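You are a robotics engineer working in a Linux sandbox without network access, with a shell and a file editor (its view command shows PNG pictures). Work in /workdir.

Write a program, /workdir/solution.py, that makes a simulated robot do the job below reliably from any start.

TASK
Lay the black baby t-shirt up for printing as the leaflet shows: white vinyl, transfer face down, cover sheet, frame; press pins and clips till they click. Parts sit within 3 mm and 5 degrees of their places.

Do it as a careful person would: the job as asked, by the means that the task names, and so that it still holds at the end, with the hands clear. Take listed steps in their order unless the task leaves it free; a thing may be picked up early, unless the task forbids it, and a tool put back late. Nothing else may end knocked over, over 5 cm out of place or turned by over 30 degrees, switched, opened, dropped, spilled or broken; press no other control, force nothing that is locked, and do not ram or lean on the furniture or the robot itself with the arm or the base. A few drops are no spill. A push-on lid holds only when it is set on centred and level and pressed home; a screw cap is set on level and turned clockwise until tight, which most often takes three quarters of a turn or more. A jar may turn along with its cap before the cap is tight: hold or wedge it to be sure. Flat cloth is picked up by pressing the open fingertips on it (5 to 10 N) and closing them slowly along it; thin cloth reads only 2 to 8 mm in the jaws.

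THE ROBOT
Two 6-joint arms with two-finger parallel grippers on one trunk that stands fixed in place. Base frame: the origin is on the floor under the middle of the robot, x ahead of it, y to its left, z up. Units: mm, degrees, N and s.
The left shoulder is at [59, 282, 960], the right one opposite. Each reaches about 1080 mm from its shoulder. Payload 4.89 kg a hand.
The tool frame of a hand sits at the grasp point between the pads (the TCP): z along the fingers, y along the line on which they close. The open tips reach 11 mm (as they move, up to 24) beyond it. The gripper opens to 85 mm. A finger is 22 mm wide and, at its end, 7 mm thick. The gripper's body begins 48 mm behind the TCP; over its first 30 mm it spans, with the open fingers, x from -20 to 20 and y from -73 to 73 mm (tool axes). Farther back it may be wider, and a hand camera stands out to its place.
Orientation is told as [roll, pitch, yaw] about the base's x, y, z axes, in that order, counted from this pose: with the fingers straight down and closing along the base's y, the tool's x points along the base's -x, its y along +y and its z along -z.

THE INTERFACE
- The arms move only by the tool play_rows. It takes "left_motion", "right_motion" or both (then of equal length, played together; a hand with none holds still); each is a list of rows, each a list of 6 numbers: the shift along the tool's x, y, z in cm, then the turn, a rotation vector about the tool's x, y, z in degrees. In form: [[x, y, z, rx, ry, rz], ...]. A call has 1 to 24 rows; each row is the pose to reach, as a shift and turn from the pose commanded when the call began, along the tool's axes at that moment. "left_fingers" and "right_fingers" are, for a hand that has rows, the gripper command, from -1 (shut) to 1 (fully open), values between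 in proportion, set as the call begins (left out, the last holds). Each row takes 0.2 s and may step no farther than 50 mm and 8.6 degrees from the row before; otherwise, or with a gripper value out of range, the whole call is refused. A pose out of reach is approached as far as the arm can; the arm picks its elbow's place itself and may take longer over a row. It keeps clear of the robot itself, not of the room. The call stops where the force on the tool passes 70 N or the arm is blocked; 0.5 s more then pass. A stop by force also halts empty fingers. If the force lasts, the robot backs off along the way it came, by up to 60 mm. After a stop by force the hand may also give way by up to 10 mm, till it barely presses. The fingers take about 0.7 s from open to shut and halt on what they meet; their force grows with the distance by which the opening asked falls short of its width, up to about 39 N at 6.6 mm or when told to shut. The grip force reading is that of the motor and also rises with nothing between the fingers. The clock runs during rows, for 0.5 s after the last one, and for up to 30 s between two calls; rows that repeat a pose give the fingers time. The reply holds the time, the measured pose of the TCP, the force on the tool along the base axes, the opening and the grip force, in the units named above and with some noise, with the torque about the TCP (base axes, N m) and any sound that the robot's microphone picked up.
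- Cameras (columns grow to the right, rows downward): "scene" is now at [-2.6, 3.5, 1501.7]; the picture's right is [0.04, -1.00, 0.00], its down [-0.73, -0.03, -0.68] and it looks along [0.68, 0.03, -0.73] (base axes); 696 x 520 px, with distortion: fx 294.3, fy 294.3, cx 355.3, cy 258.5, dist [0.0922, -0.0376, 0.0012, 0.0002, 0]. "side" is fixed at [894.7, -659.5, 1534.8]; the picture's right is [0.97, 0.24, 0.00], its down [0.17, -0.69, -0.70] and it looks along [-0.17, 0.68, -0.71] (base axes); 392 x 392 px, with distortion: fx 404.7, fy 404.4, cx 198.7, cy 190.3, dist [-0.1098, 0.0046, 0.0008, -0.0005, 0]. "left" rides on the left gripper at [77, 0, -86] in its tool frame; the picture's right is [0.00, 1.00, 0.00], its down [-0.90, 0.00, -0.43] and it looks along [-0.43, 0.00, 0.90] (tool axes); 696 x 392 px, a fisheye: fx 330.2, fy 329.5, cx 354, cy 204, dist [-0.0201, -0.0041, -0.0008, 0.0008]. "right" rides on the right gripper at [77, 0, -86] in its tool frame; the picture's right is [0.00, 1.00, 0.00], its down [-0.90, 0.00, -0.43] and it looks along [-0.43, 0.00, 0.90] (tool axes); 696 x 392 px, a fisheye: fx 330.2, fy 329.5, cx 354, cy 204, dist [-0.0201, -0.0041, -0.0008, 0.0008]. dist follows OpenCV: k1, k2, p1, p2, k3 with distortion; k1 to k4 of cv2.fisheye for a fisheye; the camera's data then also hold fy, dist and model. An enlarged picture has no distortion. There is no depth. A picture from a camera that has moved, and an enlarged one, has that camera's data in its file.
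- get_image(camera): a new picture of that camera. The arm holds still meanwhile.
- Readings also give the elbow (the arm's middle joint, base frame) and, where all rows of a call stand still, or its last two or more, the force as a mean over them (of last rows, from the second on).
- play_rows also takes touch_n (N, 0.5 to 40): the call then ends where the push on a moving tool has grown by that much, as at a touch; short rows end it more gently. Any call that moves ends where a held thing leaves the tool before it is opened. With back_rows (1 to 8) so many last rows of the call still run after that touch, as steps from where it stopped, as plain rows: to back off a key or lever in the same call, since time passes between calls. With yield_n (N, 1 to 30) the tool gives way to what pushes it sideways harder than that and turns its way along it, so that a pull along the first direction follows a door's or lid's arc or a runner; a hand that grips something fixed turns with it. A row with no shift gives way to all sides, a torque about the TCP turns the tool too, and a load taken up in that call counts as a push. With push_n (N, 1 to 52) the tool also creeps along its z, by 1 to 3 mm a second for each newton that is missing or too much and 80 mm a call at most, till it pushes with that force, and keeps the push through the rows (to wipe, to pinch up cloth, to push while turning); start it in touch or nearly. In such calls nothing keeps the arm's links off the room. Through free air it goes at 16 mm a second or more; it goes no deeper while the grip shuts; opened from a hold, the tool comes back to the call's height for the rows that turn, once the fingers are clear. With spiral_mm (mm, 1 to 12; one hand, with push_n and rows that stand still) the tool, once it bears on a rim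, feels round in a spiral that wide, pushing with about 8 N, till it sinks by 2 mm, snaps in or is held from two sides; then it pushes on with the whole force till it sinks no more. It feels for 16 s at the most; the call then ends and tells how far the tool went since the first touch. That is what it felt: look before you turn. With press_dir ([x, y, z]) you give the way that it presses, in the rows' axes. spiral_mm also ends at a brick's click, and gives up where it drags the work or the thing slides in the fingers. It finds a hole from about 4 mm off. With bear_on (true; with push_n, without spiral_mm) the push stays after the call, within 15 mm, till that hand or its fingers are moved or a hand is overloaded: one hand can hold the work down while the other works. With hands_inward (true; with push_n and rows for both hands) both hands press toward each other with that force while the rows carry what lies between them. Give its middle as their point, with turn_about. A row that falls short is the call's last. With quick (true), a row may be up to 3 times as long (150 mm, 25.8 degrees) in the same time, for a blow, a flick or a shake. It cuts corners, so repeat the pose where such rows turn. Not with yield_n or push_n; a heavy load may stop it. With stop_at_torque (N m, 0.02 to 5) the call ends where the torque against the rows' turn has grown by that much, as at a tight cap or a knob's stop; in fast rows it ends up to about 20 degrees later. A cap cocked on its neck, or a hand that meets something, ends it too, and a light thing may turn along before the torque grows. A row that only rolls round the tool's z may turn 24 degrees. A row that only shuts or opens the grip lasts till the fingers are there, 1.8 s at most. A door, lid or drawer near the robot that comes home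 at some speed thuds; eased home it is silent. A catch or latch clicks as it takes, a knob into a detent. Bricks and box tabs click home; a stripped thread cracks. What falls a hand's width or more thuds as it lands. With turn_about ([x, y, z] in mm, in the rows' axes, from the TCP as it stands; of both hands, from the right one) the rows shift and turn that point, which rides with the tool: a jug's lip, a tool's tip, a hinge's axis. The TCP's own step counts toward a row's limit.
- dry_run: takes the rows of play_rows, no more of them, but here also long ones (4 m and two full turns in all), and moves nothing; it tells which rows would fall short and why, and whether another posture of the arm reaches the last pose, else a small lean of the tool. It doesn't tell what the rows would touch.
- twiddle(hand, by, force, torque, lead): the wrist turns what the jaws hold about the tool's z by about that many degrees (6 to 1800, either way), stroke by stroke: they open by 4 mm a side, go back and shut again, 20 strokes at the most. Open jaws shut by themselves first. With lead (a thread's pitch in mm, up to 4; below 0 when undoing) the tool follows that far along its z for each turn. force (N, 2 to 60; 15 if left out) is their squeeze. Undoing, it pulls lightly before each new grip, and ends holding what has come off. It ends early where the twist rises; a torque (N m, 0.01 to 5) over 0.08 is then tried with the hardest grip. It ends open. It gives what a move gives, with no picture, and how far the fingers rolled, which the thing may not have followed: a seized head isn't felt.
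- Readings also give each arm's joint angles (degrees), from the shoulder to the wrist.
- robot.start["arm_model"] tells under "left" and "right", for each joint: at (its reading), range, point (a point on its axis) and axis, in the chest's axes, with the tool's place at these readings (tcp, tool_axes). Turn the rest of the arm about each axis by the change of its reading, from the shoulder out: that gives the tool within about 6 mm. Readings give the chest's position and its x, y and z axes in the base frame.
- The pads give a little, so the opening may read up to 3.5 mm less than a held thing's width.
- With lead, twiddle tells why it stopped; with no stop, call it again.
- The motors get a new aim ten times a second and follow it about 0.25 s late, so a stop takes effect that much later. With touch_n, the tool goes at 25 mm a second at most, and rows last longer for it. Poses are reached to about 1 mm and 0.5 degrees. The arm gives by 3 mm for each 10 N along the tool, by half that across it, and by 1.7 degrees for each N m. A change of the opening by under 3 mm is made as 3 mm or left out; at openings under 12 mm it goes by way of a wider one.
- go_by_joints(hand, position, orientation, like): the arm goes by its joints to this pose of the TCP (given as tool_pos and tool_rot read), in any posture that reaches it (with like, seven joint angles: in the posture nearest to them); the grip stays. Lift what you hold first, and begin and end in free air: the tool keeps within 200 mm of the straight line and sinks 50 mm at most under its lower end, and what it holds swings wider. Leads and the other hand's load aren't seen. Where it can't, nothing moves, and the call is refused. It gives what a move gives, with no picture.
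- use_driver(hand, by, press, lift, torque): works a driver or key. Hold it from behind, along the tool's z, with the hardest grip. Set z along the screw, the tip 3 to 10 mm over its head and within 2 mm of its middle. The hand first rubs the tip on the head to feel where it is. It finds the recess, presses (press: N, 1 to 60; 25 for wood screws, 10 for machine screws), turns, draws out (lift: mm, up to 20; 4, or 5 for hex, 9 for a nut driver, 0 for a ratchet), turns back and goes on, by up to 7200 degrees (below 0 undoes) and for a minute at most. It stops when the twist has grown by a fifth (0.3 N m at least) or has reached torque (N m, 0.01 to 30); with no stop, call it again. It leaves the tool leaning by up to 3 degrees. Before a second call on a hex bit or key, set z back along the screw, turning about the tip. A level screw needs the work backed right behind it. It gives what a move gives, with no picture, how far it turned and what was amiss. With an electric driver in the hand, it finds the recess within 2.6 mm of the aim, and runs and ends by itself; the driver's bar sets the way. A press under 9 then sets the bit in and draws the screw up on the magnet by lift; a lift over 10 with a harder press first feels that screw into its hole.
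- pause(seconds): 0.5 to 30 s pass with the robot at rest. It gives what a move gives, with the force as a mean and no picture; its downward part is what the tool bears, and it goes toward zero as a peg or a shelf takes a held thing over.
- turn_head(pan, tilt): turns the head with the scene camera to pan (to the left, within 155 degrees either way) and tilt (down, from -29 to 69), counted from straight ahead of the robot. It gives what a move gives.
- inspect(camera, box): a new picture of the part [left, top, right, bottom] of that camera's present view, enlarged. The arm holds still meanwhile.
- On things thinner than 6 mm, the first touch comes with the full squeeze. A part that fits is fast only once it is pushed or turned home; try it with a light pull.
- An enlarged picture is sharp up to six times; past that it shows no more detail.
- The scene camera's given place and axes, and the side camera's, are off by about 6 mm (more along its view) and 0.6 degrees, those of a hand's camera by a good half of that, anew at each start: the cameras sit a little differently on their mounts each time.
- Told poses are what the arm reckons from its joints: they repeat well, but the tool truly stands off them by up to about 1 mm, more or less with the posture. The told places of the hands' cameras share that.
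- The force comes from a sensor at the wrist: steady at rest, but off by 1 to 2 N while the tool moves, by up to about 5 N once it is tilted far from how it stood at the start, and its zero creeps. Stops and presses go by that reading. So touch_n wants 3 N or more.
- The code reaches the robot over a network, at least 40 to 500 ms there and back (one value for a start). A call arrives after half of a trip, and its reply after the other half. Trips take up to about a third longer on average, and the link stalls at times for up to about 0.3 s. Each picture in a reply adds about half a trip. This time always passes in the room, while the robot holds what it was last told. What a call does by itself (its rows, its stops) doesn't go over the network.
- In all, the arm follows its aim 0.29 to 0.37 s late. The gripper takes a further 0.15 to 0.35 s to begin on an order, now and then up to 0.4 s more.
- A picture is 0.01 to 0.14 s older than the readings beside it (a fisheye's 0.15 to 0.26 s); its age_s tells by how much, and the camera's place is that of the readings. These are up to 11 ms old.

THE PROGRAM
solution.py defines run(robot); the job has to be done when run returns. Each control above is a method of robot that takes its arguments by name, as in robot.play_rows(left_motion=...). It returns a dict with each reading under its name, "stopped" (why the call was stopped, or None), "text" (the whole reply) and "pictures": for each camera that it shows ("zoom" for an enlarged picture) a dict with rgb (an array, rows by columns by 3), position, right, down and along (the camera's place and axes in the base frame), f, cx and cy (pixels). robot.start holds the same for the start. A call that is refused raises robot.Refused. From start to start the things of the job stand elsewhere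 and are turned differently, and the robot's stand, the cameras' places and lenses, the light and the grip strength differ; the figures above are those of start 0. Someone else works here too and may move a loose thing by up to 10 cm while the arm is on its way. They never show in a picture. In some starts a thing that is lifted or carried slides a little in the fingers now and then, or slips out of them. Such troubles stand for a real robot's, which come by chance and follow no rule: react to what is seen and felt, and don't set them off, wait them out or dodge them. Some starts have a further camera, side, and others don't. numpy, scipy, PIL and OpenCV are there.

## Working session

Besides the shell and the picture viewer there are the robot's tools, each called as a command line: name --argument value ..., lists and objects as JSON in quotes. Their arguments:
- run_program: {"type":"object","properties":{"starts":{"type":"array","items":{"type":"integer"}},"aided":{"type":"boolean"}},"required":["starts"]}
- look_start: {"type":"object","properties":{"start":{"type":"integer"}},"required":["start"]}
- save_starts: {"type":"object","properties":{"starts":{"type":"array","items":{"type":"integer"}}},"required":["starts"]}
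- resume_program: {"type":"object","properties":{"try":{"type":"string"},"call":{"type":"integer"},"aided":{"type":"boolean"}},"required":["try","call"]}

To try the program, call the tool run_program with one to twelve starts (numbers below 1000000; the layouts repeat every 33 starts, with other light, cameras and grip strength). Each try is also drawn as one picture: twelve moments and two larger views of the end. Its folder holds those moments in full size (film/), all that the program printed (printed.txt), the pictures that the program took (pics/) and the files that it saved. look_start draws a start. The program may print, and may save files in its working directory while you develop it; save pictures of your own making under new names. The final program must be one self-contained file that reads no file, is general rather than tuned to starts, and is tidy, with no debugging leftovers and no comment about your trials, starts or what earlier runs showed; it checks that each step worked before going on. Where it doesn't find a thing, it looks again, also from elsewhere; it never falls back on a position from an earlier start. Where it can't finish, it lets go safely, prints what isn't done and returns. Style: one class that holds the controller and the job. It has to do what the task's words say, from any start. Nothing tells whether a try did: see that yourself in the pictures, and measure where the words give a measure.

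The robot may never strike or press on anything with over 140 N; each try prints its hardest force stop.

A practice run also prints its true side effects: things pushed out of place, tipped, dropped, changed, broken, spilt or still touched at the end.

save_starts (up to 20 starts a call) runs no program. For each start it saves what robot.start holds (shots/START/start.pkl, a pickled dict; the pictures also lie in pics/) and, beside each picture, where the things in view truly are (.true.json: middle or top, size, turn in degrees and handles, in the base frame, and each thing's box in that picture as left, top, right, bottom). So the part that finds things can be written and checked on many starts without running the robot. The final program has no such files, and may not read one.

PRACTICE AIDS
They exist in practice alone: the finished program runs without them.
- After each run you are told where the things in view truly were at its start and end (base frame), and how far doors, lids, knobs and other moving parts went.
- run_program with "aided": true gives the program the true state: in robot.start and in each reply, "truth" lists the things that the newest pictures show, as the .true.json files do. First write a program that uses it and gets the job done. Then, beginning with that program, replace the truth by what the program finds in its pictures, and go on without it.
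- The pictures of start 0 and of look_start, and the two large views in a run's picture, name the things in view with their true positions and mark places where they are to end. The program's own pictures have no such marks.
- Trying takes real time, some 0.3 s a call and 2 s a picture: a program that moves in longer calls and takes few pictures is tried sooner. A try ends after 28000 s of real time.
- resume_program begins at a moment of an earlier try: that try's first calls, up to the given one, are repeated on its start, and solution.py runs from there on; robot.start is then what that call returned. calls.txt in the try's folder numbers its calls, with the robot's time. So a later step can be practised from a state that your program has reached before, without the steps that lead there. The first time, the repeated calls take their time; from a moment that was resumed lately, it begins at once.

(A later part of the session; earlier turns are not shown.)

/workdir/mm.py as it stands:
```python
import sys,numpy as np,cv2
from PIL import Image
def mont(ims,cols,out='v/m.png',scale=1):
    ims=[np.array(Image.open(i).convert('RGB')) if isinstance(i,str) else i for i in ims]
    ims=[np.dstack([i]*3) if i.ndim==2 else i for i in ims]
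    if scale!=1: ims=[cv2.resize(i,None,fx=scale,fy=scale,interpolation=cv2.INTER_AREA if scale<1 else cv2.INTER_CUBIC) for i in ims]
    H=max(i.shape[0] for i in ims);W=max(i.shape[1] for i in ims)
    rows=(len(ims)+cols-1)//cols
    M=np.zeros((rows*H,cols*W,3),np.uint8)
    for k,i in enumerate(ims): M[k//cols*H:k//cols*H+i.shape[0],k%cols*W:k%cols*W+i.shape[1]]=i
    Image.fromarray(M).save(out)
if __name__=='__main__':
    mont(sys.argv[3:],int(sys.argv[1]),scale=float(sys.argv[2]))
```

run_program --starts '[84,85,99,100,101,102,103,104,105,106,107,108]' --aided true

```text
start 84: the program ran to its end; ended at 979 s after 465 calls; force stops 0; side effects: none; picture: runs/035_start84/film.png
truly, at the start (base frame, mm): silicone pad middle [783.0, 159.0, 732.0], turned -90.0 degrees; black baby t-shirt middle [988.0, 144.0, 735.0], turned -92.0 degrees; white vinyl sheet middle [836.0, -322.0, 729.0], turned -88.0 degrees; sunrise transfer card middle [980.0, -322.0, 729.0], turned -91.0 degrees; brown cover sheet middle [689.0, -321.0, 729.0], turned -95.0 degrees; hold-down frame middle [959.0, -96.0, 732.0], turned -76.0 degrees; register pin middle [674.0, -10.0, 726.0], turned 69.0 degrees; register pin middle [611.0, -197.0, 726.0], turned -145.0 degrees; push clip middle [823.0, 33.0, 729.0], turned -54.0 degrees; push clip middle [626.0, -62.0, 729.0], turned -124.0 degrees; push clip middle [849.0, -212.0, 729.0], turned 63.0 degrees; push clip middle [686.0, 42.0, 729.0], turned -9.0 degrees; pin block middle [650.0, 115.0, 727.0], turned -90.0 degrees; microfibre cloth middle [782.0, 452.0, 903.0], its own corners [[658.0, 322.0, 903.0], [902.0, 326.0, 904.0], [900.0, 573.0, 903.0], [657.0, 569.0, 904.0]], 100% lying open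; sponge middle [960.0, 340.0, 916.0]
truly, at the end (base frame, mm): silicone pad middle [807.0, -99.0, 755.0], turned -90.0 degrees; black baby t-shirt middle [811.0, -100.0, 764.0], turned -90.0 degrees; white vinyl sheet middle [772.0, -101.0, 771.0], turned -90.0 degrees; sunrise transfer card middle [772.0, -100.0, 772.0], turned -90.0 degrees; brown cover sheet middle [772.0, -100.0, 773.0], turned -90.0 degrees; hold-down frame middle [783.0, -100.0, 777.0], turned -90.0 degrees; register pin middle [782.0, -27.0, 756.0], turned -78.0 degrees; register pin middle [782.0, -173.0, 756.0], turned -92.0 degrees; push clip middle [825.0, -8.0, 778.0], turned -143.0 degrees; push clip middle [739.0, -8.0, 778.0], turned 176.0 degrees; push clip middle [825.0, -192.0, 778.0], turned 122.0 degrees; push clip middle [739.0, -192.0, 778.0], turned -96.0 degrees; microfibre cloth middle [782.0, 452.0, 903.0], its own corners [[658.0, 322.0, 903.0], [902.0, 326.0, 904.0], [900.0, 573.0, 903.0], [657.0, 569.0, 904.0]], 100% lying open
truly, parts that move: small spray bottle trigger turns from 0 (shut) to 20 (open) degrees: -0 at the start, -0 to -0 on the way, -0 at the end
laid 12 cpu 67 wall 1152

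start 85: the program ran to its end; ended at 1051 s after 473 calls; force stops 0; side effects: none; picture: runs/035_start85/film.png
truly, at the start (base frame, mm): silicone pad middle [732.0, 251.0, 732.0], turned -87.0 degrees; black baby t-shirt middle [933.0, 213.0, 735.0], turned -88.0 degrees; white vinyl sheet middle [793.0, -243.0, 729.0], turned -90.0 degrees; sunrise transfer card middle [930.0, -222.0, 729.0], turned -91.0 degrees; brown cover sheet middle [646.0, -207.0, 729.0], turned -93.0 degrees; hold-down frame middle [935.0, -21.0, 732.0], turned -90.0 degrees; register pin middle [705.0, 144.0, 726.0], turned -90.0 degrees; register pin middle [651.0, 126.0, 726.0], turned -2.0 degrees; push clip middle [638.0, -66.0, 729.0], turned -61.0 degrees; push clip middle [589.0, 95.0, 729.0], turned 129.0 degrees; push clip middle [594.0, 303.0, 729.0], turned -13.0 degrees; push clip middle [632.0, 27.0, 729.0], turned -117.0 degrees; pin block middle [600.0, 215.0, 727.0], turned -90.0 degrees; microfibre cloth middle [732.0, 552.0, 903.0], its own corners [[608.0, 422.0, 903.0], [852.0, 426.0, 904.0], [850.0, 673.0, 903.0], [607.0, 669.0, 904.0]], 100% lying open
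truly, at the end (base frame, mm): silicone pad middle [757.0, 1.0, 755.0], turned -90.0 degrees; black baby t-shirt middle [761.0, 0.0, 764.0], turned -91.0 degrees; white vinyl sheet middle [723.0, 0.0, 771.0], turned -90.0 degrees; sunrise transfer card middle [723.0, 0.0, 772.0], turned -90.0 degrees; brown cover sheet middle [722.0, -1.0, 773.0], turned -90.0 degrees; hold-down frame middle [732.0, 0.0, 777.0], turned -90.0 degrees; register pin middle [732.0, -73.0, 756.0], turned -138.0 degrees; register pin middle [732.0, 73.0, 756.0], turned -104.0 degrees; push clip middle [775.0, 92.0, 778.0], turned -136.0 degrees; push clip middle [689.0, 92.0, 778.0], turned 39.0 degrees; push clip middle [775.0, -92.0, 778.0], turned 77.0 degrees; push clip middle [689.0, -92.0, 778.0], turned -158.0 degrees; microfibre cloth middle [732.0, 552.0, 903.0], its own corners [[608.0, 422.0, 903.0], [852.0, 426.0, 904.0], [850.0, 673.0, 903.0], [607.0, 669.0, 904.0]], 100% lying open; pin block middle [600.0, 215.0, 727.0], turned -90.0 degrees
truly, parts that move: small spray bottle trigger turns from 0 (shut) to 20 (open) degrees: -0 at the start, -0 to -0 on the way, -0 at the end; right double base unit door turns from 0 (shut) to 108 (open) degrees: 0 at the start, 0 to 0 on the way, 0 at the end
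laid 12 cpu 68 wall 1246

start 99: the program ran to its end; ended at 1056 s after 478 calls; force stops 0; side effects: none; picture: runs/035_start99/film.png
truly, at the start (base frame, mm): silicone pad middle [731.0, 258.0, 732.0], turned -9.0 degrees; black baby t-shirt middle [980.0, 287.0, 735.0], turned -165.0 degrees; white vinyl sheet middle [789.0, -183.0, 729.0], turned -85.0 degrees; sunrise transfer card middle [930.0, -172.0, 729.0], turned -91.0 degrees; brown cover sheet middle [636.0, -187.0, 729.0], turned 79.0 degrees; hold-down frame middle [925.0, 63.0, 732.0], turned -90.0 degrees; register pin middle [636.0, 46.0, 726.0], turned 170.0 degrees; register pin middle [624.0, 153.0, 726.0], turned 83.0 degrees; push clip middle [774.0, -61.0, 729.0], turned 2.0 degrees; push clip middle [609.0, -1.0, 729.0], turned 150.0 degrees; push clip middle [594.0, 103.0, 729.0], turned -92.0 degrees; push clip middle [846.0, 104.0, 729.0], turned 1.0 degrees; pin block middle [600.0, 265.0, 727.0], turned -90.0 degrees; grooved post middle [850.0, -382.0, 802.0], turned -90.0 degrees; mountain panel middle [849.0, -485.0, 795.0], turned -90.0 degrees; grooved post middle [912.0, -382.0, 802.0], turned -90.0 degrees
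truly, at the end (base frame, mm): silicone pad middle [757.0, 49.0, 755.0], turned -90.0 degrees; black baby t-shirt middle [760.0, 50.0, 764.0], turned -90.0 degrees; white vinyl sheet middle [723.0, 50.0, 771.0], turned -90.0 degrees; sunrise transfer card middle [722.0, 50.0, 772.0], turned -90.0 degrees; brown cover sheet middle [721.0, 50.0, 773.0], turned -90.0 degrees; hold-down frame middle [732.0, 50.0, 777.0], turned 90.0 degrees; register pin middle [732.0, -23.0, 756.0], turned -91.0 degrees; register pin middle [732.0, 123.0, 756.0], turned -169.0 degrees; push clip middle [775.0, -42.0, 778.0], turned 60.0 degrees; push clip middle [689.0, -42.0, 778.0], turned 91.0 degrees; push clip middle [689.0, 142.0, 778.0], turned -121.0 degrees; push clip middle [775.0, 142.0, 778.0], turned -148.0 degrees; pin block middle [600.0, 265.0, 727.0], turned -90.0 degrees; microfibre cloth middle [732.0, 602.0, 903.0], its own corners [[608.0, 472.0, 903.0], [852.0, 476.0, 904.0], [850.0, 723.0, 903.0], [607.0, 719.0, 904.0]], 100% lying open
truly, parts that move: right double base unit door turns from 0 (shut) to 108 (open) degrees: 0 at the start, 0 to 0 on the way, 0 at the end; small spray bottle trigger turns from 0 (shut) to 20 (open) degrees: -0 at the start, -0 to -0 on the way, -0 at the end
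laid 12 cpu 69 wall 1249

start 100: the program ran to its end; ended at 1271 s after 597 calls; force stops 0; side effects: none; picture: runs/035_start100/film.png
truly, at the start (base frame, mm): silicone pad middle [731.0, 148.0, 732.0], turned -92.0 degrees; black baby t-shirt middle [1024.0, 151.0, 735.0], turned -39.0 degrees; white vinyl sheet middle [788.0, -326.0, 729.0], turned -92.0 degrees; sunrise transfer card middle [930.0, -322.0, 729.0], turned -91.0 degrees; brown cover sheet middle [649.0, -321.0, 729.0], turned -89.0 degrees; hold-down frame middle [912.0, -111.0, 732.0], turned -77.0 degrees; register pin middle [857.0, 72.0, 726.0], turned 148.0 degrees; register pin middle [650.0, -60.0, 726.0], turned -107.0 degrees; push clip middle [588.0, -12.0, 729.0], turned 118.0 degrees; push clip middle [602.0, -171.0, 729.0], turned -173.0 degrees; push clip middle [591.0, 215.0, 729.0], turned -112.0 degrees; push clip middle [559.0, -330.0, 729.0], turned 169.0 degrees; pin block middle [600.0, 115.0, 727.0], turned -90.0 degrees; microfibre cloth middle [732.0, 452.0, 903.0], its own corners [[608.0, 322.0, 903.0], [852.0, 326.0, 904.0], [850.0, 573.0, 903.0], [607.0, 569.0, 904.0]], 100% lying open; sponge middle [910.0, 340.0, 916.0]; grooved post middle [850.0, -532.0, 802.0], turned -90.0 degrees
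truly, at the end (base frame, mm): silicone pad middle [757.0, -99.0, 755.0], turned -90.0 degrees; black baby t-shirt middle [761.0, -101.0, 764.0], turned -90.0 degrees; white vinyl sheet middle [723.0, -100.0, 771.0], turned -90.0 degrees; sunrise transfer card middle [723.0, -100.0, 772.0], turned -90.0 degrees; brown cover sheet middle [723.0, -100.0, 773.0], turned -90.0 degrees; hold-down frame middle [732.0, -100.0, 777.0], turned -90.0 degrees; register pin middle [732.0, -173.0, 756.0], turned -93.0 degrees; register pin middle [732.0, -27.0, 756.0], turned 115.0 degrees; push clip middle [775.0, -8.0, 778.0], turned 103.0 degrees; push clip middle [689.0, -192.0, 778.0], turned 97.0 degrees; push clip middle [775.0, -192.0, 778.0], turned 145.0 degrees; push clip middle [689.0, -8.0, 778.0], turned 123.0 degrees; microfibre cloth middle [732.0, 452.0, 903.0], its own corners [[608.0, 322.0, 903.0], [852.0, 326.0, 904.0], [850.0, 573.0, 903.0], [607.0, 569.0, 904.0]], 100% lying open
truly, parts that move: small spray bottle trigger turns from 0 (shut) to 20 (open) degrees: -0 at the start, -0 to -0 on the way, -0 at the end; right double base unit door turns from 0 (shut) to 108 (open) degrees: 0 at the start, 0 to 0 on the way, 0 at the end
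Looking again, since the clip 3 left the fingers.
laid 12 cpu 84 wall 1533

start 101: the program ran to its end; ended at 1017 s after 462 calls; force stops 0; side effects: none; picture: runs/035_start101/film.png
truly, at the start (base frame, mm): silicone pad middle [774.0, 252.0, 732.0], turned -92.0 degrees; black baby t-shirt middle [1009.0, 302.0, 735.0], turned 140.0 degrees; white vinyl sheet middle [835.0, -186.0, 729.0], turned -95.0 degrees; sunrise transfer card middle [980.0, -172.0, 729.0], turned -91.0 degrees; brown cover sheet middle [680.0, -165.0, 729.0], turned -100.0 degrees; hold-down frame middle [936.0, 41.0, 732.0], turned -86.0 degrees; register pin middle [670.0, -50.0, 726.0], turned 179.0 degrees; register pin middle [657.0, 382.0, 726.0], turned 75.0 degrees; push clip middle [647.0, 196.0, 729.0], turned 131.0 degrees; push clip middle [630.0, 120.0, 729.0], turned -2.0 degrees; push clip middle [699.0, 75.0, 729.0], turned -39.0 degrees; push clip middle [643.0, -8.0, 729.0], turned 114.0 degrees; pin block middle [650.0, 265.0, 727.0], turned -90.0 degrees; microfibre cloth middle [782.0, 602.0, 903.0], its own corners [[658.0, 472.0, 903.0], [902.0, 476.0, 904.0], [900.0, 723.0, 903.0], [657.0, 719.0, 904.0]], 100% lying open; sponge middle [960.0, 490.0, 916.0]
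truly, at the end (base frame, mm): silicone pad middle [807.0, 49.0, 755.0], turned -90.0 degrees; black baby t-shirt middle [811.0, 50.0, 764.0], turned -90.0 degrees; white vinyl sheet middle [773.0, 50.0, 771.0], turned -90.0 degrees; sunrise transfer card middle [773.0, 50.0, 772.0], turned -90.0 degrees; brown cover sheet middle [772.0, 50.0, 773.0], turned -90.0 degrees; hold-down frame middle [783.0, 51.0, 777.0], turned -90.0 degrees; register pin middle [782.0, -23.0, 756.0], turned -92.0 degrees; register pin middle [782.0, 123.0, 756.0], turned -120.0 degrees; push clip middle [825.0, 142.0, 778.0], turned 41.0 degrees; push clip middle [739.0, 142.0, 778.0], turned -62.0 degrees; push clip middle [825.0, -42.0, 778.0], turned -39.0 degrees; push clip middle [739.0, -42.0, 778.0], turned 40.0 degrees; pin block middle [650.0, 265.0, 727.0], turned -90.0 degrees; microfibre cloth middle [782.0, 602.0, 903.0], its own corners [[658.0, 472.0, 903.0], [902.0, 476.0, 904.0], [900.0, 723.0, 903.0], [657.0, 719.0, 904.0]], 100% lying open
truly, parts that move: right double base unit door turns from 0 (shut) to 108 (open) degrees: 0 at the start, 0 to 0 on the way, 0 at the end
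laid 12 cpu 66 wall 1225

start 102: the program ran to its end; ended at 913 s after 451 calls; force stops 0; side effects: none; picture: runs/035_start102/film.png
truly, at the start (base frame, mm): silicone pad middle [781.0, 348.0, 732.0], turned -94.0 degrees; black baby t-shirt middle [1004.0, 346.0, 735.0], turned -118.0 degrees; white vinyl sheet middle [835.0, -98.0, 729.0], turned -93.0 degrees; sunrise transfer card middle [980.0, -122.0, 729.0], turned -91.0 degrees; brown cover sheet middle [686.0, -118.0, 729.0], turned -94.0 degrees; hold-down frame middle [976.0, 108.0, 732.0], turned -84.0 degrees; register pin middle [798.0, 226.0, 726.0], turned 61.0 degrees; register pin middle [642.0, 249.0, 726.0], turned 171.0 degrees; push clip middle [688.0, 137.0, 729.0], turned 63.0 degrees; push clip middle [737.0, 212.0, 729.0], turned -144.0 degrees; push clip middle [692.0, 76.0, 729.0], turned 35.0 degrees; push clip middle [694.0, 216.0, 729.0], turned 13.0 degrees; microfibre cloth middle [782.0, 652.0, 903.0], its own corners [[658.0, 522.0, 903.0], [902.0, 526.0, 904.0], [900.0, 773.0, 903.0], [657.0, 769.0, 904.0]], 100% lying open; pin block middle [650.0, 315.0, 727.0], turned -90.0 degrees; sponge middle [960.0, 540.0, 916.0]; grooved post middle [900.0, -332.0, 802.0], turned -90.0 degrees
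truly, at the end (base frame, mm): silicone pad middle [807.0, 99.0, 755.0], turned -90.0 degrees; black baby t-shirt middle [811.0, 99.0, 764.0], turned -90.0 degrees; white vinyl sheet middle [773.0, 100.0, 771.0], turned -90.0 degrees; sunrise transfer card middle [773.0, 100.0, 772.0], turned -90.0 degrees; brown cover sheet middle [772.0, 99.0, 773.0], turned -90.0 degrees; hold-down frame middle [782.0, 100.0, 777.0], turned -90.0 degrees; register pin middle [782.0, 173.0, 756.0], turned 152.0 degrees; register pin middle [782.0, 27.0, 756.0], turned -92.0 degrees; push clip middle [739.0, 8.0, 778.0], turned 5.0 degrees; push clip middle [825.0, 8.0, 778.0], turned -145.0 degrees; push clip middle [825.0, 192.0, 778.0], turned -115.0 degrees; push clip middle [739.0, 192.0, 778.0], turned -74.0 degrees; pin block middle [650.0, 315.0, 727.0], turned -90.0 degrees
truly, parts that move: small spray bottle trigger turns from 0 (shut) to 20 (open) degrees: -0 at the start, -0 to -0 on the way, -0 at the end
laid 12 cpu 68 wall 1111

start 103: the program ran to its end; ended at 1011 s after 484 calls; force stops 0; side effects: none; picture: runs/035_start103/film.png
truly, at the start (base frame, mm): silicone pad middle [754.0, 142.0, 732.0], turned -176.0 degrees; black baby t-shirt middle [949.0, 178.0, 735.0], turned 5.0 degrees; white vinyl sheet middle [790.0, -258.0, 729.0], turned -85.0 degrees; sunrise transfer card middle [930.0, -272.0, 729.0], turned -91.0 degrees; brown cover sheet middle [645.0, -281.0, 729.0], turned -88.0 degrees; hold-down frame middle [898.0, -50.0, 732.0], turned -94.0 degrees; register pin middle [633.0, -61.0, 726.0], turned 48.0 degrees; register pin middle [638.0, 100.0, 726.0], turned -123.0 degrees; push clip middle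 [609.0, 252.0, 729.0], turned 96.0 degrees; push clip middle [585.0, 95.0, 729.0], turned 112.0 degrees; push clip middle [604.0, -141.0, 729.0], turned -12.0 degrees; push clip middle [557.0, -188.0, 729.0], turned 36.0 degrees; pin block middle [600.0, 165.0, 727.0], turned -90.0 degrees; microfibre cloth middle [732.0, 502.0, 903.0], its own corners [[608.0, 372.0, 903.0], [852.0, 376.0, 904.0], [850.0, 623.0, 903.0], [607.0, 619.0, 904.0]], 100% lying open; grooved post middle [850.0, -482.0, 802.0], turned -90.0 degrees
truly, at the end (base frame, mm): silicone pad middle [756.0, -51.0, 755.0], turned -90.0 degrees; black baby t-shirt middle [761.0, -50.0, 764.0], turned -91.0 degrees; white vinyl sheet middle [723.0, -50.0, 771.0], turned -90.0 degrees; sunrise transfer card middle [723.0, -51.0, 772.0], turned -90.0 degrees; brown cover sheet middle [722.0, -51.0, 773.0], turned -90.0 degrees; hold-down frame middle [731.0, -50.0, 777.0], turned 90.0 degrees; register pin middle [732.0, 23.0, 756.0], turned -144.0 degrees; register pin middle [732.0, -123.0, 756.0], turned -89.0 degrees; push clip middle [775.0, -142.0, 778.0], turned 126.0 degrees; push clip middle [775.0, 42.0, 778.0], turned 20.0 degrees; push clip middle [689.0, 42.0, 778.0], turned -72.0 degrees; push clip middle [689.0, -142.0, 778.0], turned 20.0 degrees; microfibre cloth middle [732.0, 502.0, 903.0], its own corners [[608.0, 372.0, 903.0], [852.0, 376.0, 904.0], [850.0, 623.0, 903.0], [607.0, 619.0, 904.0]], 100% lying open; pin block middle [600.0, 165.0, 727.0], turned -90.0 degrees
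truly, parts that move: small spray bottle trigger turns from 0 (shut) to 20 (open) degrees: -0 at the start, -0 to -0 on the way, -0 at the end; right double base unit door turns from 0 (shut) to 108 (open) degrees: 0 at the start, 0 to 0 on the way, 0 at the end
laid 12 cpu 72 wall 1225

start 104: the program ran to its end; ended at 1091 s after 502 calls; force stops 0; side effects: none; picture: runs/035_start104/film.png
truly, at the start (base frame, mm): silicone pad middle [732.0, 145.0, 732.0], turned -88.0 degrees; black baby t-shirt middle [990.0, 186.0, 735.0], turned 126.0 degrees; white vinyl sheet middle [778.0, -281.0, 729.0], turned -91.0 degrees; sunrise transfer card middle [930.0, -272.0, 729.0], turned -91.0 degrees; brown cover sheet middle [635.0, -223.0, 729.0], turned -94.0 degrees; hold-down frame middle [918.0, -60.0, 732.0], turned -96.0 degrees; register pin middle [848.0, 191.0, 726.0], turned -90.0 degrees; register pin middle [748.0, 262.0, 726.0], turned 103.0 degrees; push clip middle [617.0, 244.0, 729.0], turned 98.0 degrees; push clip middle [597.0, 79.0, 729.0], turned -105.0 degrees; push clip middle [694.0, 237.0, 729.0], turned -29.0 degrees; push clip middle [613.0, 12.0, 729.0], turned -140.0 degrees; microfibre cloth middle [732.0, 502.0, 903.0], its own corners [[608.0, 372.0, 903.0], [852.0, 376.0, 904.0], [850.0, 623.0, 903.0], [607.0, 619.0, 904.0]], 100% lying open; sponge middle [910.0, 390.0, 916.0]; pin block middle [600.0, 165.0, 727.0], turned -90.0 degrees; small spray bottle middle [1050.0, 420.0, 1012.0], turned -90.0 degrees
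truly, at the end (base frame, mm): silicone pad middle [756.0, -50.0, 755.0], turned -90.0 degrees; black baby t-shirt middle [761.0, -50.0, 764.0], turned -90.0 degrees; white vinyl sheet middle [722.0, -50.0, 771.0], turned -90.0 degrees; sunrise transfer card middle [722.0, -50.0, 772.0], turned -90.0 degrees; brown cover sheet middle [722.0, -50.0, 773.0], turned -90.0 degrees; hold-down frame middle [733.0, -50.0, 777.0], turned -90.0 degrees; register pin middle [732.0, -123.0, 756.0], turned -99.0 degrees; register pin middle [732.0, 23.0, 756.0], turned 176.0 degrees; push clip middle [775.0, -142.0, 778.0], turned 159.0 degrees; push clip middle [689.0, 42.0, 778.0], turned 163.0 degrees; push clip middle [775.0, 42.0, 778.0], turned -118.0 degrees; push clip middle [689.0, -142.0, 778.0], turned 176.0 degrees; microfibre cloth middle [732.0, 502.0, 903.0], its own corners [[608.0, 372.0, 903.0], [852.0, 376.0, 904.0], [850.0, 623.0, 903.0], [607.0, 619.0, 904.0]], 100% lying open; pin block middle [600.0, 165.0, 727.0], turned -90.0 degrees
truly, parts that move: right double base unit door turns from 0 (shut) to 108 (open) degrees: 0 at the start, 0 to 0 on the way, 0 at the end
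laid 12 cpu 63 wall 1280

start 105: the program ran to its end; ended at 1094 s after 513 calls; force stops 0; side effects: none; picture: runs/035_start105/film.png
truly, at the start (base frame, mm): silicone pad middle [757.0, 123.0, 732.0], turned -86.0 degrees; black baby t-shirt middle [965.0, 117.0, 735.0], turned -94.0 degrees; white vinyl sheet middle [781.0, -314.0, 729.0], turned -90.0 degrees; sunrise transfer card middle [924.0, -308.0, 729.0], turned -98.0 degrees; brown cover sheet middle [642.0, -326.0, 729.0], turned -94.0 degrees; hold-down frame middle [901.0, -96.0, 732.0], turned -92.0 degrees; register pin middle [653.0, -61.0, 726.0], turned 98.0 degrees; register pin middle [738.0, 16.0, 726.0], turned -21.0 degrees; push clip middle [647.0, -178.0, 729.0], turned 70.0 degrees; push clip middle [632.0, 193.0, 729.0], turned -51.0 degrees; push clip middle [610.0, -92.0, 729.0], turned -34.0 degrees; push clip middle [613.0, -28.0, 729.0], turned 29.0 degrees; pin block middle [600.0, 115.0, 727.0], turned -90.0 degrees; microfibre cloth middle [732.0, 452.0, 903.0], its own corners [[608.0, 322.0, 903.0], [852.0, 326.0, 904.0], [850.0, 573.0, 903.0], [607.0, 569.0, 904.0]], 100% lying open; grooved post middle [850.0, -532.0, 802.0], turned -90.0 degrees; grooved post middle [912.0, -532.0, 802.0], turned -90.0 degrees
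truly, at the end (base frame, mm): silicone pad middle [757.0, -99.0, 755.0], turned -90.0 degrees; black baby t-shirt middle [761.0, -100.0, 764.0], turned -90.0 degrees; white vinyl sheet middle [723.0, -100.0, 771.0], turned -90.0 degrees; sunrise transfer card middle [723.0, -100.0, 772.0], turned -90.0 degrees; brown cover sheet middle [723.0, -100.0, 773.0], turned -90.0 degrees; hold-down frame middle [732.0, -99.0, 777.0], turned 90.0 degrees; register pin middle [732.0, -27.0, 756.0], turned 135.0 degrees; register pin middle [732.0, -173.0, 756.0], turned -12.0 degrees; push clip middle [689.0, -192.0, 778.0], turned -5.0 degrees; push clip middle [775.0, -192.0, 778.0], turned 39.0 degrees; push clip middle [775.0, -8.0, 778.0], turned -93.0 degrees; push clip middle [689.0, -8.0, 778.0], turned -1.0 degrees; microfibre cloth middle [732.0, 452.0, 903.0], its own corners [[608.0, 322.0, 903.0], [852.0, 326.0, 904.0], [850.0, 573.0, 903.0], [607.0, 569.0, 904.0]], 100% lying open
truly, parts that move: small spray bottle trigger turns from 0 (shut) to 20 (open) degrees: -0 at the start, -0 to -0 on the way, -0 at the end; right double base unit door turns from 0 (shut) to 108 (open) degrees: 0 at the start, 0 to 0 on the way, 0 at the end
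Looking again, since the fingers missed the pin 1.
laid 12 cpu 78 wall 1282

start 106: the program ran to its end; ended at 998 s after 486 calls; force stops 0; side effects: none; picture: runs/035_start106/film.png
truly, at the start (base frame, mm): silicone pad middle [784.0, 153.0, 732.0], turned -90.0 degrees; black baby t-shirt middle [1015.0, 206.0, 735.0], turned -43.0 degrees; white vinyl sheet middle [836.0, -289.0, 729.0], turned -87.0 degrees; sunrise transfer card middle [980.0, -272.0, 729.0], turned -91.0 degrees; brown cover sheet middle [693.0, -270.0, 729.0], turned -91.0 degrees; hold-down frame middle [957.0, -65.0, 732.0], turned 85.0 degrees; register pin middle [686.0, 28.0, 726.0], turned -43.0 degrees; register pin middle [629.0, -58.0, 726.0], turned -159.0 degrees; push clip middle [808.0, 255.0, 729.0], turned -62.0 degrees; push clip middle [654.0, 246.0, 729.0], turned 83.0 degrees; push clip middle [687.0, -22.0, 729.0], turned 63.0 degrees; push clip middle [600.0, -216.0, 729.0], turned 44.0 degrees; microfibre cloth middle [782.0, 502.0, 903.0], its own corners [[658.0, 372.0, 903.0], [902.0, 376.0, 904.0], [900.0, 623.0, 903.0], [657.0, 619.0, 904.0]], 100% lying open; pin block middle [650.0, 165.0, 727.0], turned -90.0 degrees; grooved post middle [900.0, -482.0, 802.0], turned -90.0 degrees; grooved post middle [962.0, -482.0, 802.0], turned -90.0 degrees
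truly, at the end (base frame, mm): silicone pad middle [806.0, -50.0, 755.0], turned -90.0 degrees; black baby t-shirt middle [811.0, -51.0, 764.0], turned -90.0 degrees; white vinyl sheet middle [773.0, -50.0, 772.0], turned -90.0 degrees; sunrise transfer card middle [772.0, -50.0, 773.0], turned -90.0 degrees; brown cover sheet middle [771.0, -50.0, 774.0], turned -90.0 degrees; hold-down frame middle [783.0, -50.0, 777.0], turned 90.0 degrees; register pin middle [782.0, 23.0, 757.0], turned -140.0 degrees; register pin middle [782.0, -123.0, 756.0], turned -95.0 degrees; push clip middle [825.0, -142.0, 778.0], turned 163.0 degrees; push clip middle [739.0, -142.0, 778.0], turned 53.0 degrees; push clip middle [825.0, 42.0, 778.0], turned 4.0 degrees; push clip middle [739.0, 42.0, 778.0], turned -2.0 degrees; microfibre cloth middle [782.0, 502.0, 903.0], its own corners [[658.0, 372.0, 903.0], [902.0, 376.0, 904.0], [900.0, 623.0, 903.0], [657.0, 619.0, 904.0]], 100% lying open
truly, parts that move: small spray bottle trigger turns from 0 (shut) to 20 (open) degrees: -0 at the start, -0 to -0 on the way, -0 at the end; right double base unit door turns from 0 (shut) to 108 (open) degrees: 0 at the start, 0 to 0 on the way, 0 at the end
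laid 12 cpu 64 wall 1220

start 107: the program ran to its end; ended at 1103 s after 543 calls; force stops 0; side effects: none; picture: runs/035_start107/film.png
truly, at the start (base frame, mm): silicone pad middle [791.0, 262.0, 732.0], turned -95.0 degrees; black baby t-shirt middle [1044.0, 269.0, 735.0], turned 101.0 degrees; white vinyl sheet middle [832.0, -189.0, 729.0], turned -89.0 degrees; sunrise transfer card middle [980.0, -172.0, 729.0], turned -91.0 degrees; brown cover sheet middle [675.0, -145.0, 729.0], turned -84.0 degrees; hold-down frame middle [963.0, 43.0, 732.0], turned -98.0 degrees; register pin middle [640.0, 20.0, 726.0], turned -96.0 degrees; register pin middle [693.0, 60.0, 726.0], turned -99.0 degrees; push clip middle [618.0, 75.0, 729.0], turned 31.0 degrees; push clip middle [917.0, 176.0, 729.0], turned -105.0 degrees; push clip middle [626.0, 141.0, 729.0], turned -108.0 degrees; push clip middle [831.0, 163.0, 729.0], turned -173.0 degrees; pin block middle [650.0, 265.0, 727.0], turned -90.0 degrees; microfibre cloth middle [782.0, 602.0, 903.0], its own corners [[658.0, 472.0, 903.0], [902.0, 476.0, 904.0], [900.0, 723.0, 903.0], [657.0, 719.0, 904.0]], 100% lying open; sponge middle [960.0, 490.0, 916.0]; small spray bottle middle [1100.0, 520.0, 1012.0], turned -90.0 degrees
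truly, at the end (base frame, mm): silicone pad middle [807.0, 49.0, 755.0], turned -90.0 degrees; black baby t-shirt middle [811.0, 50.0, 764.0], turned -90.0 degrees; white vinyl sheet middle [773.0, 50.0, 772.0], turned -90.0 degrees; sunrise transfer card middle [773.0, 50.0, 773.0], turned -90.0 degrees; brown cover sheet middle [772.0, 50.0, 773.0], turned -90.0 degrees; hold-down frame middle [783.0, 50.0, 777.0], turned -90.0 degrees; register pin middle [782.0, -23.0, 756.0], turned -94.0 degrees; register pin middle [782.0, 123.0, 757.0], turned -119.0 degrees; push clip middle [739.0, -42.0, 778.0], turned -59.0 degrees; push clip middle [825.0, 142.0, 778.0], turned 164.0 degrees; push clip middle [739.0, 142.0, 778.0], turned -169.0 degrees; push clip middle [825.0, -42.0, 778.0], turned -83.0 degrees; pin block middle [650.0, 265.0, 727.0], turned -90.0 degrees; microfibre cloth middle [782.0, 602.0, 903.0], its own corners [[658.0, 472.0, 903.0], [902.0, 476.0, 904.0], [900.0, 723.0, 903.0], [657.0, 719.0, 904.0]], 100% lying open
truly, parts that move: small spray bottle trigger turns from 0 (shut) to 20 (open) degrees: -0 at the start, -0 to -0 on the way, -0 at the end
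Looking again, since the pin 2 does not find its place.
laid 12 cpu 62 wall 1321

start 108: the program ran to its end; ended at 1128 s after 526 calls; force stops 0; side effects: none; picture: runs/035_start108/film.png
truly, at the start (base frame, mm): silicone pad middle [777.0, 102.0, 732.0], turned 102.0 degrees; black baby t-shirt middle [1006.0, 163.0, 735.0], turned -88.0 degrees; white vinyl sheet middle [836.0, -272.0, 729.0], turned -88.0 degrees; sunrise transfer card middle [974.0, -276.0, 729.0], turned -92.0 degrees; brown cover sheet middle [690.0, -293.0, 729.0], turned -85.0 degrees; hold-down frame middle [956.0, -52.0, 732.0], turned -82.0 degrees; register pin middle [621.0, -117.0, 726.0], turned -12.0 degrees; register pin middle [667.0, -64.0, 726.0], turned -31.0 degrees; push clip middle [851.0, 215.0, 729.0], turned -130.0 degrees; push clip middle [731.0, 222.0, 729.0], turned 106.0 degrees; push clip middle [628.0, -173.0, 729.0], turned 40.0 degrees; push clip middle [634.0, 68.0, 729.0], turned -79.0 degrees; pin block middle [650.0, 165.0, 727.0], turned -90.0 degrees; microfibre cloth middle [782.0, 502.0, 903.0], its own corners [[658.0, 372.0, 903.0], [902.0, 376.0, 904.0], [900.0, 623.0, 903.0], [657.0, 619.0, 904.0]], 100% lying open; grooved post middle [900.0, -482.0, 802.0], turned -90.0 degrees
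truly, at the end (base frame, mm): silicone pad middle [807.0, -50.0, 755.0], turned -90.0 degrees; black baby t-shirt middle [811.0, -51.0, 764.0], turned -90.0 degrees; white vinyl sheet middle [773.0, -50.0, 771.0], turned -90.0 degrees; sunrise transfer card middle [773.0, -51.0, 772.0], turned -90.0 degrees; brown cover sheet middle [772.0, -51.0, 773.0], turned -90.0 degrees; hold-down frame middle [782.0, -51.0, 777.0], turned -90.0 degrees; register pin middle [782.0, 23.0, 756.0], turned -124.0 degrees; register pin middle [782.0, -123.0, 756.0], turned -92.0 degrees; push clip middle [739.0, -142.0, 778.0], turned 170.0 degrees; push clip middle [825.0, -142.0, 778.0], turned -148.0 degrees; push clip middle [825.0, 42.0, 778.0], turned -36.0 degrees; push clip middle [739.0, 42.0, 778.0], turned -171.0 degrees; microfibre cloth middle [782.0, 502.0, 903.0], its own corners [[658.0, 372.0, 903.0], [902.0, 376.0, 904.0], [900.0, 623.0, 903.0], [657.0, 619.0, 904.0]], 100% lying open
truly, parts that move: small spray bottle trigger turns from 0 (shut) to 20 (open) degrees: -0 at the start, -0 to -0 on the way, -0 at the end; right double base unit door turns from 0 (shut) to 108 (open) degrees: 0 at the start, 0 to 0 on the way, 0 at the end
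laid 12 cpu 82 wall 1333
```

```bash
cd /workdir; cat lg.sh; grep -n -B22 -A30 "SETBACK" runs/035_start107/log.txt | cut -c1-230
```

```text
#!/bin/bash
# usage: lg.sh runprefix pattern
for d in runs/$1_*; do echo "== $d"; grep -E "$2" $d/log.txt | sed 's/ from \[.*//' | cut -c1-${3:-150}; done
59-[112 t=249] == c3 2
60-[114 t=253]    pin 0.0 0.92 1.0 [692.41  61.9  721.46]
61-[114 t=253]       true-model pin 2 [ 0.6 -0.1 -1.3] tilt 95 95 yaw -99.0 -99
62-[114 t=253] MOVE pin 2 shift left lean -0.0 w 8.0 out [0. 0. 0.] from [696.  83. 729. -99.  95.] goal [665.  49. 729. -90.  95.]
63-[119 t=270] remeasure pin 2 0.57 [ 0.06  0.5  -0.7   0.   -0.    0.  ]
64-[121 t=278] down True [-0.36 -0.43 -1.48] [0.  0.6 0.6]
65-[122 t=279] width 8.1 42.8 [-0.1  0.4 -0.1]
66-[124 t=283] lifted 8.1 [ 0.2 -0.5 -1. ] [0.05, 0.04, -0.01]
67-[127 t=291] set down [ 0.13 -0.22 -0.6 ]
68-[129 t=294] == c4 2
69-[131 t=296]    pin 0.0 0.91 1.0 [661.33  24.9  721.46]
70-[131 t=296]       true-model pin 2 [-0.1 -0.3 -1.3] tilt 95 95 yaw -170.0 -87
71-[131 t=296] MOVE pin 2 lay right lean -45.0 w 8.0 out [0. 0. 0.] from [661.  49. 729. -87.  95.] goal [782. 123. 732.  90.   0.]
72-[136 t=313] remeasure pin 2 0.45 [-0.4  -0.3   4.45  0.   -0.    0.  ]
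73-[138 t=320] down True [ 0.43 -0.44 -1.96] [0.7 0.5 1.3]
74-[139 t=321] width 8.1 42.6 [0.8 0.4 0.7]
75-[141 t=325] lifted 8.1 [1.1 0.3 0.3] [-0.05, 0.08, 0.1]
76-[155 t=353]    push -2@13.2 1@13.2 5@12.9 6@12.1 7@10.7 9@10.4 12@10.0 15@9.6 17@8.9
77-[169 t=372]    push -0@13.4 3@13.4 6@12.7 7@12.2 8@10.7 10@10.4 13@9.6 16@9.1 19@8.5
78-[182 t=390]    push 1@13.1 4@13.0 7@12.6 8@12.0 8@10.4 12@10.0 14@9.5 17@9.0
79-[195 t=408]    push 1@13.2 4@13.1 6@12.4 8@11.9 10@10.1 12@9.7 14@9.4 17@8.9
80-[209 t=429]    push 0@12.8 4@12.8 7@12.4 8@11.7 10@10.2 12@9.8 16@9.1 17@8.7
81:[211 t=433] SETBACK the pin 2 does not find its place
82-[216 t=452] set down [ 0.26 -0.88 -1.27]
83-[219 t=457] == c5 2
84-[221 t=460]    pin 0.0 0.91 1.0 [661.99  24.86 721.46]
85-[221 t=460]       true-model pin 2 [-0.2 -0.2 -1.3] tilt 95 95 yaw -170.0 -87
86-[221 t=460] == c6 2
87-[221 t=460] MOVE pin 2 lay right lean 50.0 w 8.0 out [0. 0. 0.] from [661.  47. 729. -87.  95.] goal [782. 123. 732.  30.   0.]
88-[224 t=470] remeasure pin 2 0.5 [-0.    0.05  0.01 -1.59 -0.   -0.14]
89-[226 t=477] down False [ 0.17  0.14 -2.25] [0.4 0.6 3.9]
90-[227 t=479] width 8.1 42.3 [2.4 0.3 3.5]
91-[229 t=482] lifted 8.1 [1.6 0.4 0.1] [-0.04, 0.14, 0.15]
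92-[251 t=520]    >> heard: snap 85.1 8.1
93-[251 t=520]    push 1@10.1 4@10.0 7@9.5 8@9.2 8@7.4 12@7.1 14@6.8 16@6.3 17@6.1 20@5.2 23@4.4 23@2.7 24@0.7 23@-1.6 22@-4.8
94-[251 t=520] pushed True [ 1.94 -0.18 -4.25 -0.04 -1.6  -0.01] 8.1
95-[258 t=529] == c7 3
96-[263 t=546]       true-model shirt [-0.3 -0.  -1.5] tilt 0 0 yaw 101.0 101
97-[263 t=546] MOVE shirt shift left lean 8.0 w 36 out [0. 0. 0.] from [1072.  275.  722.  101.    0.] goal [940. 279. 721. 105.   0.]
98-[267 t=567] remeasure shirt 0.83 [-0.33 -0.67  0.07 -0.   -0.    0.14]
99-[269 t=573] down False [ 0.19  0.33 -0.37] [1. 0. 0.]
100-[270 t=576] width 36.1 42.4 [ 0.9 -0.5  0.3]
101-[272 t=579] lifted 36.1 [ 0.3 -0.2 -1.7] [0.05, 0.11, -0.01]
102-[273 t=579] hold 0.86 [ 0.26 -0.31 -0.02 -0.09 -0.06 -0.1 ]
103-[273 t=579]       true-model shirt [-0.4  0.2 -1.2] tilt 0 0 yaw 101.0 101
104-[275 t=582] hold 0.88 [-0.01 -0.03  0.13 -0.08  0.11 -0.01]
105-[275 t=582]       true-model shirt [-0.3  0.3 -1. ] tilt 0 0 yaw 105.0 105
106-[277 t=589] set down [ 0.13 -0.1  -0.2 ]
107-[279 t=593] == c8 3
108-[281 t=597]       true-model shirt [-0.5  0.2 -1.4] tilt 0 0 yaw 105.0 106
109-[281 t=597] MOVE shirt lay left lean -8.0 w 3.0 out [0. 0. 0.] from [940. 280. 721. 106.   0.] goal [782.  50. 751. -90.   0.]
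110-[284 t=606] remeasure shirt 0.71 [-0.45  0.62 -0.08  0.   -0.   -0.01]
111-[288 t=615] down False [ 0.   -0.78  0.42] [-0.2  0.4  0.4]
```

```bash
cd /workdir; grep -n -B12 -A10 "SETBACK" runs/035_start105/log.txt | cut -c1-230; echo ------; grep -n -B8 -A14 "SETBACK" runs/035_start100/log.txt | cut -c1-230
```

```text
47-[74 t=178]       true-model pad [ 0.  -1.1 -1.7] tilt 0 0 yaw -90.0 -90
48-[74 t=178] platen 0.93 [-0.19  0.15  0.19 -0.    0.    0.02]
49-[79 t=187] laid [ 0.04  0.69  0.72  0.44 -0.14 -0.06] [-0.4 -0.1  1.5]
50-[85 t=197] rests 0.81 [-0.71  0.38  0.54  0.53  0.16 -0.01] 1.6
51-[85 t=197]       true-model pad [ 0.6  0.3 -0.3] tilt 0 0 yaw -90.0 -90
52-[85 t=197] == c2 1
53-[87 t=201]    pin 0.0 0.74 0.91 [738.6   18.65 720.26]
54-[87 t=201]       true-model pin 1 [-0.3 -0.9 -0.1] tilt 95 95 yaw -21.0 -21
55-[87 t=201] MOVE pin 1 shift right lean -0.0 w 8.0 out [0. 0. 0.] from [716.  25. 728. -21.  95.] goal [761.  65. 728. 150.  95.]
56-[89 t=206] remeasure pin 1 hidden
57-[92 t=215] down True [ 0.38  0.15 -1.65] [-0.6 -0.1  1.1]
58-[93 t=216] width 0.0 33.1 [-0.6  0.   0.6]
59:[94 t=217] SETBACK the fingers missed the pin 1
60-[95 t=219] == c3 1
61-[99 t=225]    pin 0.0 0.82 1.0 [843.34  19.87 720.26]
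62-[99 t=225]    pin 22.0 0.44 0.87 [737.34 -40.13 742.26]
63-[99 t=225]    pin 22.0 0.38 0.31 [678.34  -1.13 742.26]
64-[99 t=225]    pin 22.0 0.41 0.87 [739.34 -40.13 742.26]
65-[99 t=225]    pin 22.0 0.44 0.87 [737.34 -40.13 742.26]
66-[99 t=225]    pin 22.0 0.3 0.76 [747.34 -38.13 742.26]
67-[99 t=225]    pin 22.0 0.6 1.0 [836.34 -68.13 742.26]
68-[99 t=225]    pin 22.0 0.41 0.59 [670.34 -49.13 742.26]
69-[99 t=225]    pin 22.0 0.53 0.98 [837.34 -60.13 742.26]
------
227-[463 t=990]       true-model clip 3 [ 0.5 -1.7 -0.9] tilt 0 0 yaw -112.0 0
228-[463 t=990] MOVE clip 3 lay right lean -20.0 w 16.0 out [0. 0. 0.] from [590. 217. 721.  -0.   0.] goal [ 776. -192.  770.   60.    0.]
229-[467 t=1006] remeasure clip 3 1.0 [ 0.91 -1.68 -0.02  0.   -0.    0.  ]
230-[469 t=1012] down False [ 0.12 -0.13 -0.04] [-0.9 -0.3  0. ]
231-[470 t=1014] width 16.1 34.9 [-1.  -0.6  0. ]
232-[472 t=1017] lifted 16.1 [-0.9  0.1 -0.2] [-0.01, -0.16, -0.07]
233-[473 t=1019]    >> stopped in row 9 (right hand): the held thing left the tool; the commanded pose is now the measured one 84.7 0.0
234-[473 t=1019] dropped at [667.  50. 748.  25.   0.]
235:[473 t=1019] SETBACK the clip 3 left the fingers
236-[474 t=1021] == c17 11
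237-[479 t=1030]    clip [641. 102. 729. 114.  90.] [[-0.0], [-0.0]]
238-[479 t=1030]    clip [641. 102. 729. 114.  90.] [[-0.0], [-0.0]]
239-[479 t=1030]    clip [667. -33. 761.   1.  90.] [[-0.2], [-0.0]]
240-[481 t=1036]    clip [632. 111. 729.  27.  90.] [[-0.4], [-0.0]]
241-[481 t=1036]    clip [641. 102. 729. 118.  90.] [[0.14], [-0.0]]
242-[481 t=1036]    clip [641. 102. 729. 114.  90.] [[-0.0], [-0.0]]
243-[481 t=1036]    clip [641. 102. 729. 116.  90.] [[-0.0, 0.16], [-0.0, -0.0]]
244-[481 t=1036]    cand 0.0 1.88 [637.38 110.52 728.95]
245-[481 t=1036]    clip [641. 102. 729. 118.  90.] [[0.14], [-0.0]]
246-[481 t=1036]    clip [634. 111. 729.  62.  90.] [[-0.49], [-0.0]]
247-[481 t=1036]    clip [633.  99. 721.   0.   0.] [[-0.0], [-0.62]]
248-[481 t=1036]    clip [641. 102. 729. 116.  90.] [[0.16, -0.0], [-0.0, -0.0]]
249-[481 t=1036]    cand 0.0 1.88 [636.57 110.   728.95]
```

```bash
cd /workdir; cat off.py; grep -h "remeasure pin" runs/03[1-5]_*/log.txt | sed 's/.*remeasure pin . //' | grep -v hidden | tr -d '[]' | awk '{a=($4<0)?-$4:$4; print a, $1, $2, $3}' | sort -rn | head -20; grep -h "remeasure pin" runs/03[1-5]_*/log.txt | wc -l;  grep -h "remeasure pin" runs/03[1-5]_*/log.txt | grep -c hidden
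```

```text
from core import *
import pickle
from mm import mont
class Fake:
    def __init__(s,start): s.start=start
def job(s=0): return LayUp(Fake(pickle.load(open(f'shots/{s}/start.pkl','rb'))))
def oldview(l,opening=85):
    P=l['pic']; told=np.eye(4); told[:3,:3]=Rotation.from_matrix(np.array([P['right'],P['down'],P['along']]).T).as_matrix(); told[:3,3]=P['position']
    T=np.eye(4); T[:3,3],T[:3,:3]=l['pose']
    return dict(hand=l['h'],told=told,f=P['f'],centre=np.array([P['cx'],P['cy']]),tones=LayUp.tones(P['rgb']),tool=T,opening=opening,rgb=P['rgb'])
def draw(J,v,name,pose,window=1.5,screens=(),crop=True,size=600,gain=True):
    own,px,n,st=J.trace(v,name,pose,window,screens); at,d=J.project(v,J.apply(pose,own))
    e=np.sum((at-px)*n,1)*d/v['f']
    im=v['rgb']; lo=np.zeros(2); k=1.
    if crop and len(at):
        c=(at.min(0)+at.max(0))/2; h=np.ptp(at,axis=0).max()/2*1.15+4; lo=c-h; k=size/(2*h)
        im=cv2.warpAffine(im,np.array([[k,0,-k*lo[0]],[0,k,-k*lo[1]]]),(size,size),flags=cv2.INTER_CUBIC)
    if gain: im=np.clip(255*(im/max(np.percentile(im,97),1)*.9)**.8,0,255).astype(np.uint8)
    im=np.ascontiguousarray(im)
    for a,ee,s in zip((at-lo)*k,e,st): cv2.circle(im,tuple((a*16).astype(int)),14,(0,255,0) if abs(ee)<.5 and s>.3 else (255,0,255),-1,cv2.LINE_AA,4)
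    return im
np.set_printoptions(suppress=True,precision=2,linewidth=150)
def load(run,which=None):
    L=pickle.load(open(f'runs/{run}/log.pkl','rb')); J=job(0)
    J.lens_error.update(L['lens_error']); J.platen=L['platen']; J.wood=L['wood']; J.things=dict(L['things']); J.laid=L['laid']
    if L['table'] is not None: J.set_table(L['table'])
    for v in L['views']:
        if 'jpg' in v: v['rgb']=cv2.imdecode(v.pop('jpg'),1)
        if which is not None and not which(v): continue
        v['tones']=LayUp.tones(v['rgb'])
        v['fingers']=np.zeros(v['rgb'].shape[:2],np.uint8) if v['tool'] is None else J.finger_mask(v,v['tool'],v['opening'])
    return J,L['views']
def sceneview(s):
    P=pickle.load(open(f'shots/{s}/start.pkl','rb'))['pictures']['scene']
    K=np.array([[P['f'],0,P['cx']],[0,P['f'],P['cy']],[0,0,1]]); rgb=cv2.undistort(P['rgb'],K,np.array(P['dist']))
    told=np.eye(4); told[:3,:3]=Rotation.from_matrix(np.array([P['right'],P['down'],P['along']]).T).as_matrix(); told[:3,3]=P['position']
    return dict(hand='scene',told=told,f=P['f'],centre=np.array([P['cx'],P['cy']]),tones=LayUp.tones(rgb),fingers=np.zeros(rgb.shape[:2],np.uint8),rgb=rgb)
def show(T): return np.r_[T[:3,3],LayUp.yaw_of(T),LayUp.tilt_of(T)]
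def rgbplan(J,views,middle,half,step,screens=()):
    vs=[dict(v,tones=v['rgb'].astype(np.float32),wood=np.zeros(3)) for v in views]
    g,t,s=J.plan_view(vs,middle,half,step,screens); return g,np.clip(t,0,255).astype(np.uint8)
def truth(s):
    import json,glob
    out=[]
    for f in glob.glob(f'shots/{s}/**/*.true.json',recursive=True):
        d=json.load(open(f)); d=d if isinstance(d,list) else d.get('things',d)
        for t in d:
            if not any(t['name']==o['name'] and t.get('centre')==o.get('centre') for o in out): out.append(t)
    return out
4.45 0.45 -0.4 -0.3
3.51 0.35 -0.31 4.25
3.23 0.38 -0.29 -2.83
3.05 0.55 -0.27 0.2
3.05 0.54 -0.27 -0.2
2.79 0.54 -0.25 -0.5
2.62 0.59 0.23 0.3
2.53 0.58 -0.23 -0.33
2.36 0.61 0.21 -1.
2.36 0.47 -0.21 -0.2
2.33 0.05 0.21 3.55
2.09 0.5 -0.19 -1.69
2.09 0.47 0.19 -0.52
1.83 0.56 -0.16 -0.72
1.83 0.46 -0.16 -1.67
1.66 0.46 0.15 -0.48
1.66 0.41 -0.15 0.67
1.5 0.08 -0.13 -0.77
1.4 0.51 -0.12 -0.08
1.39 0.49 0.12 0.3
106
1
```

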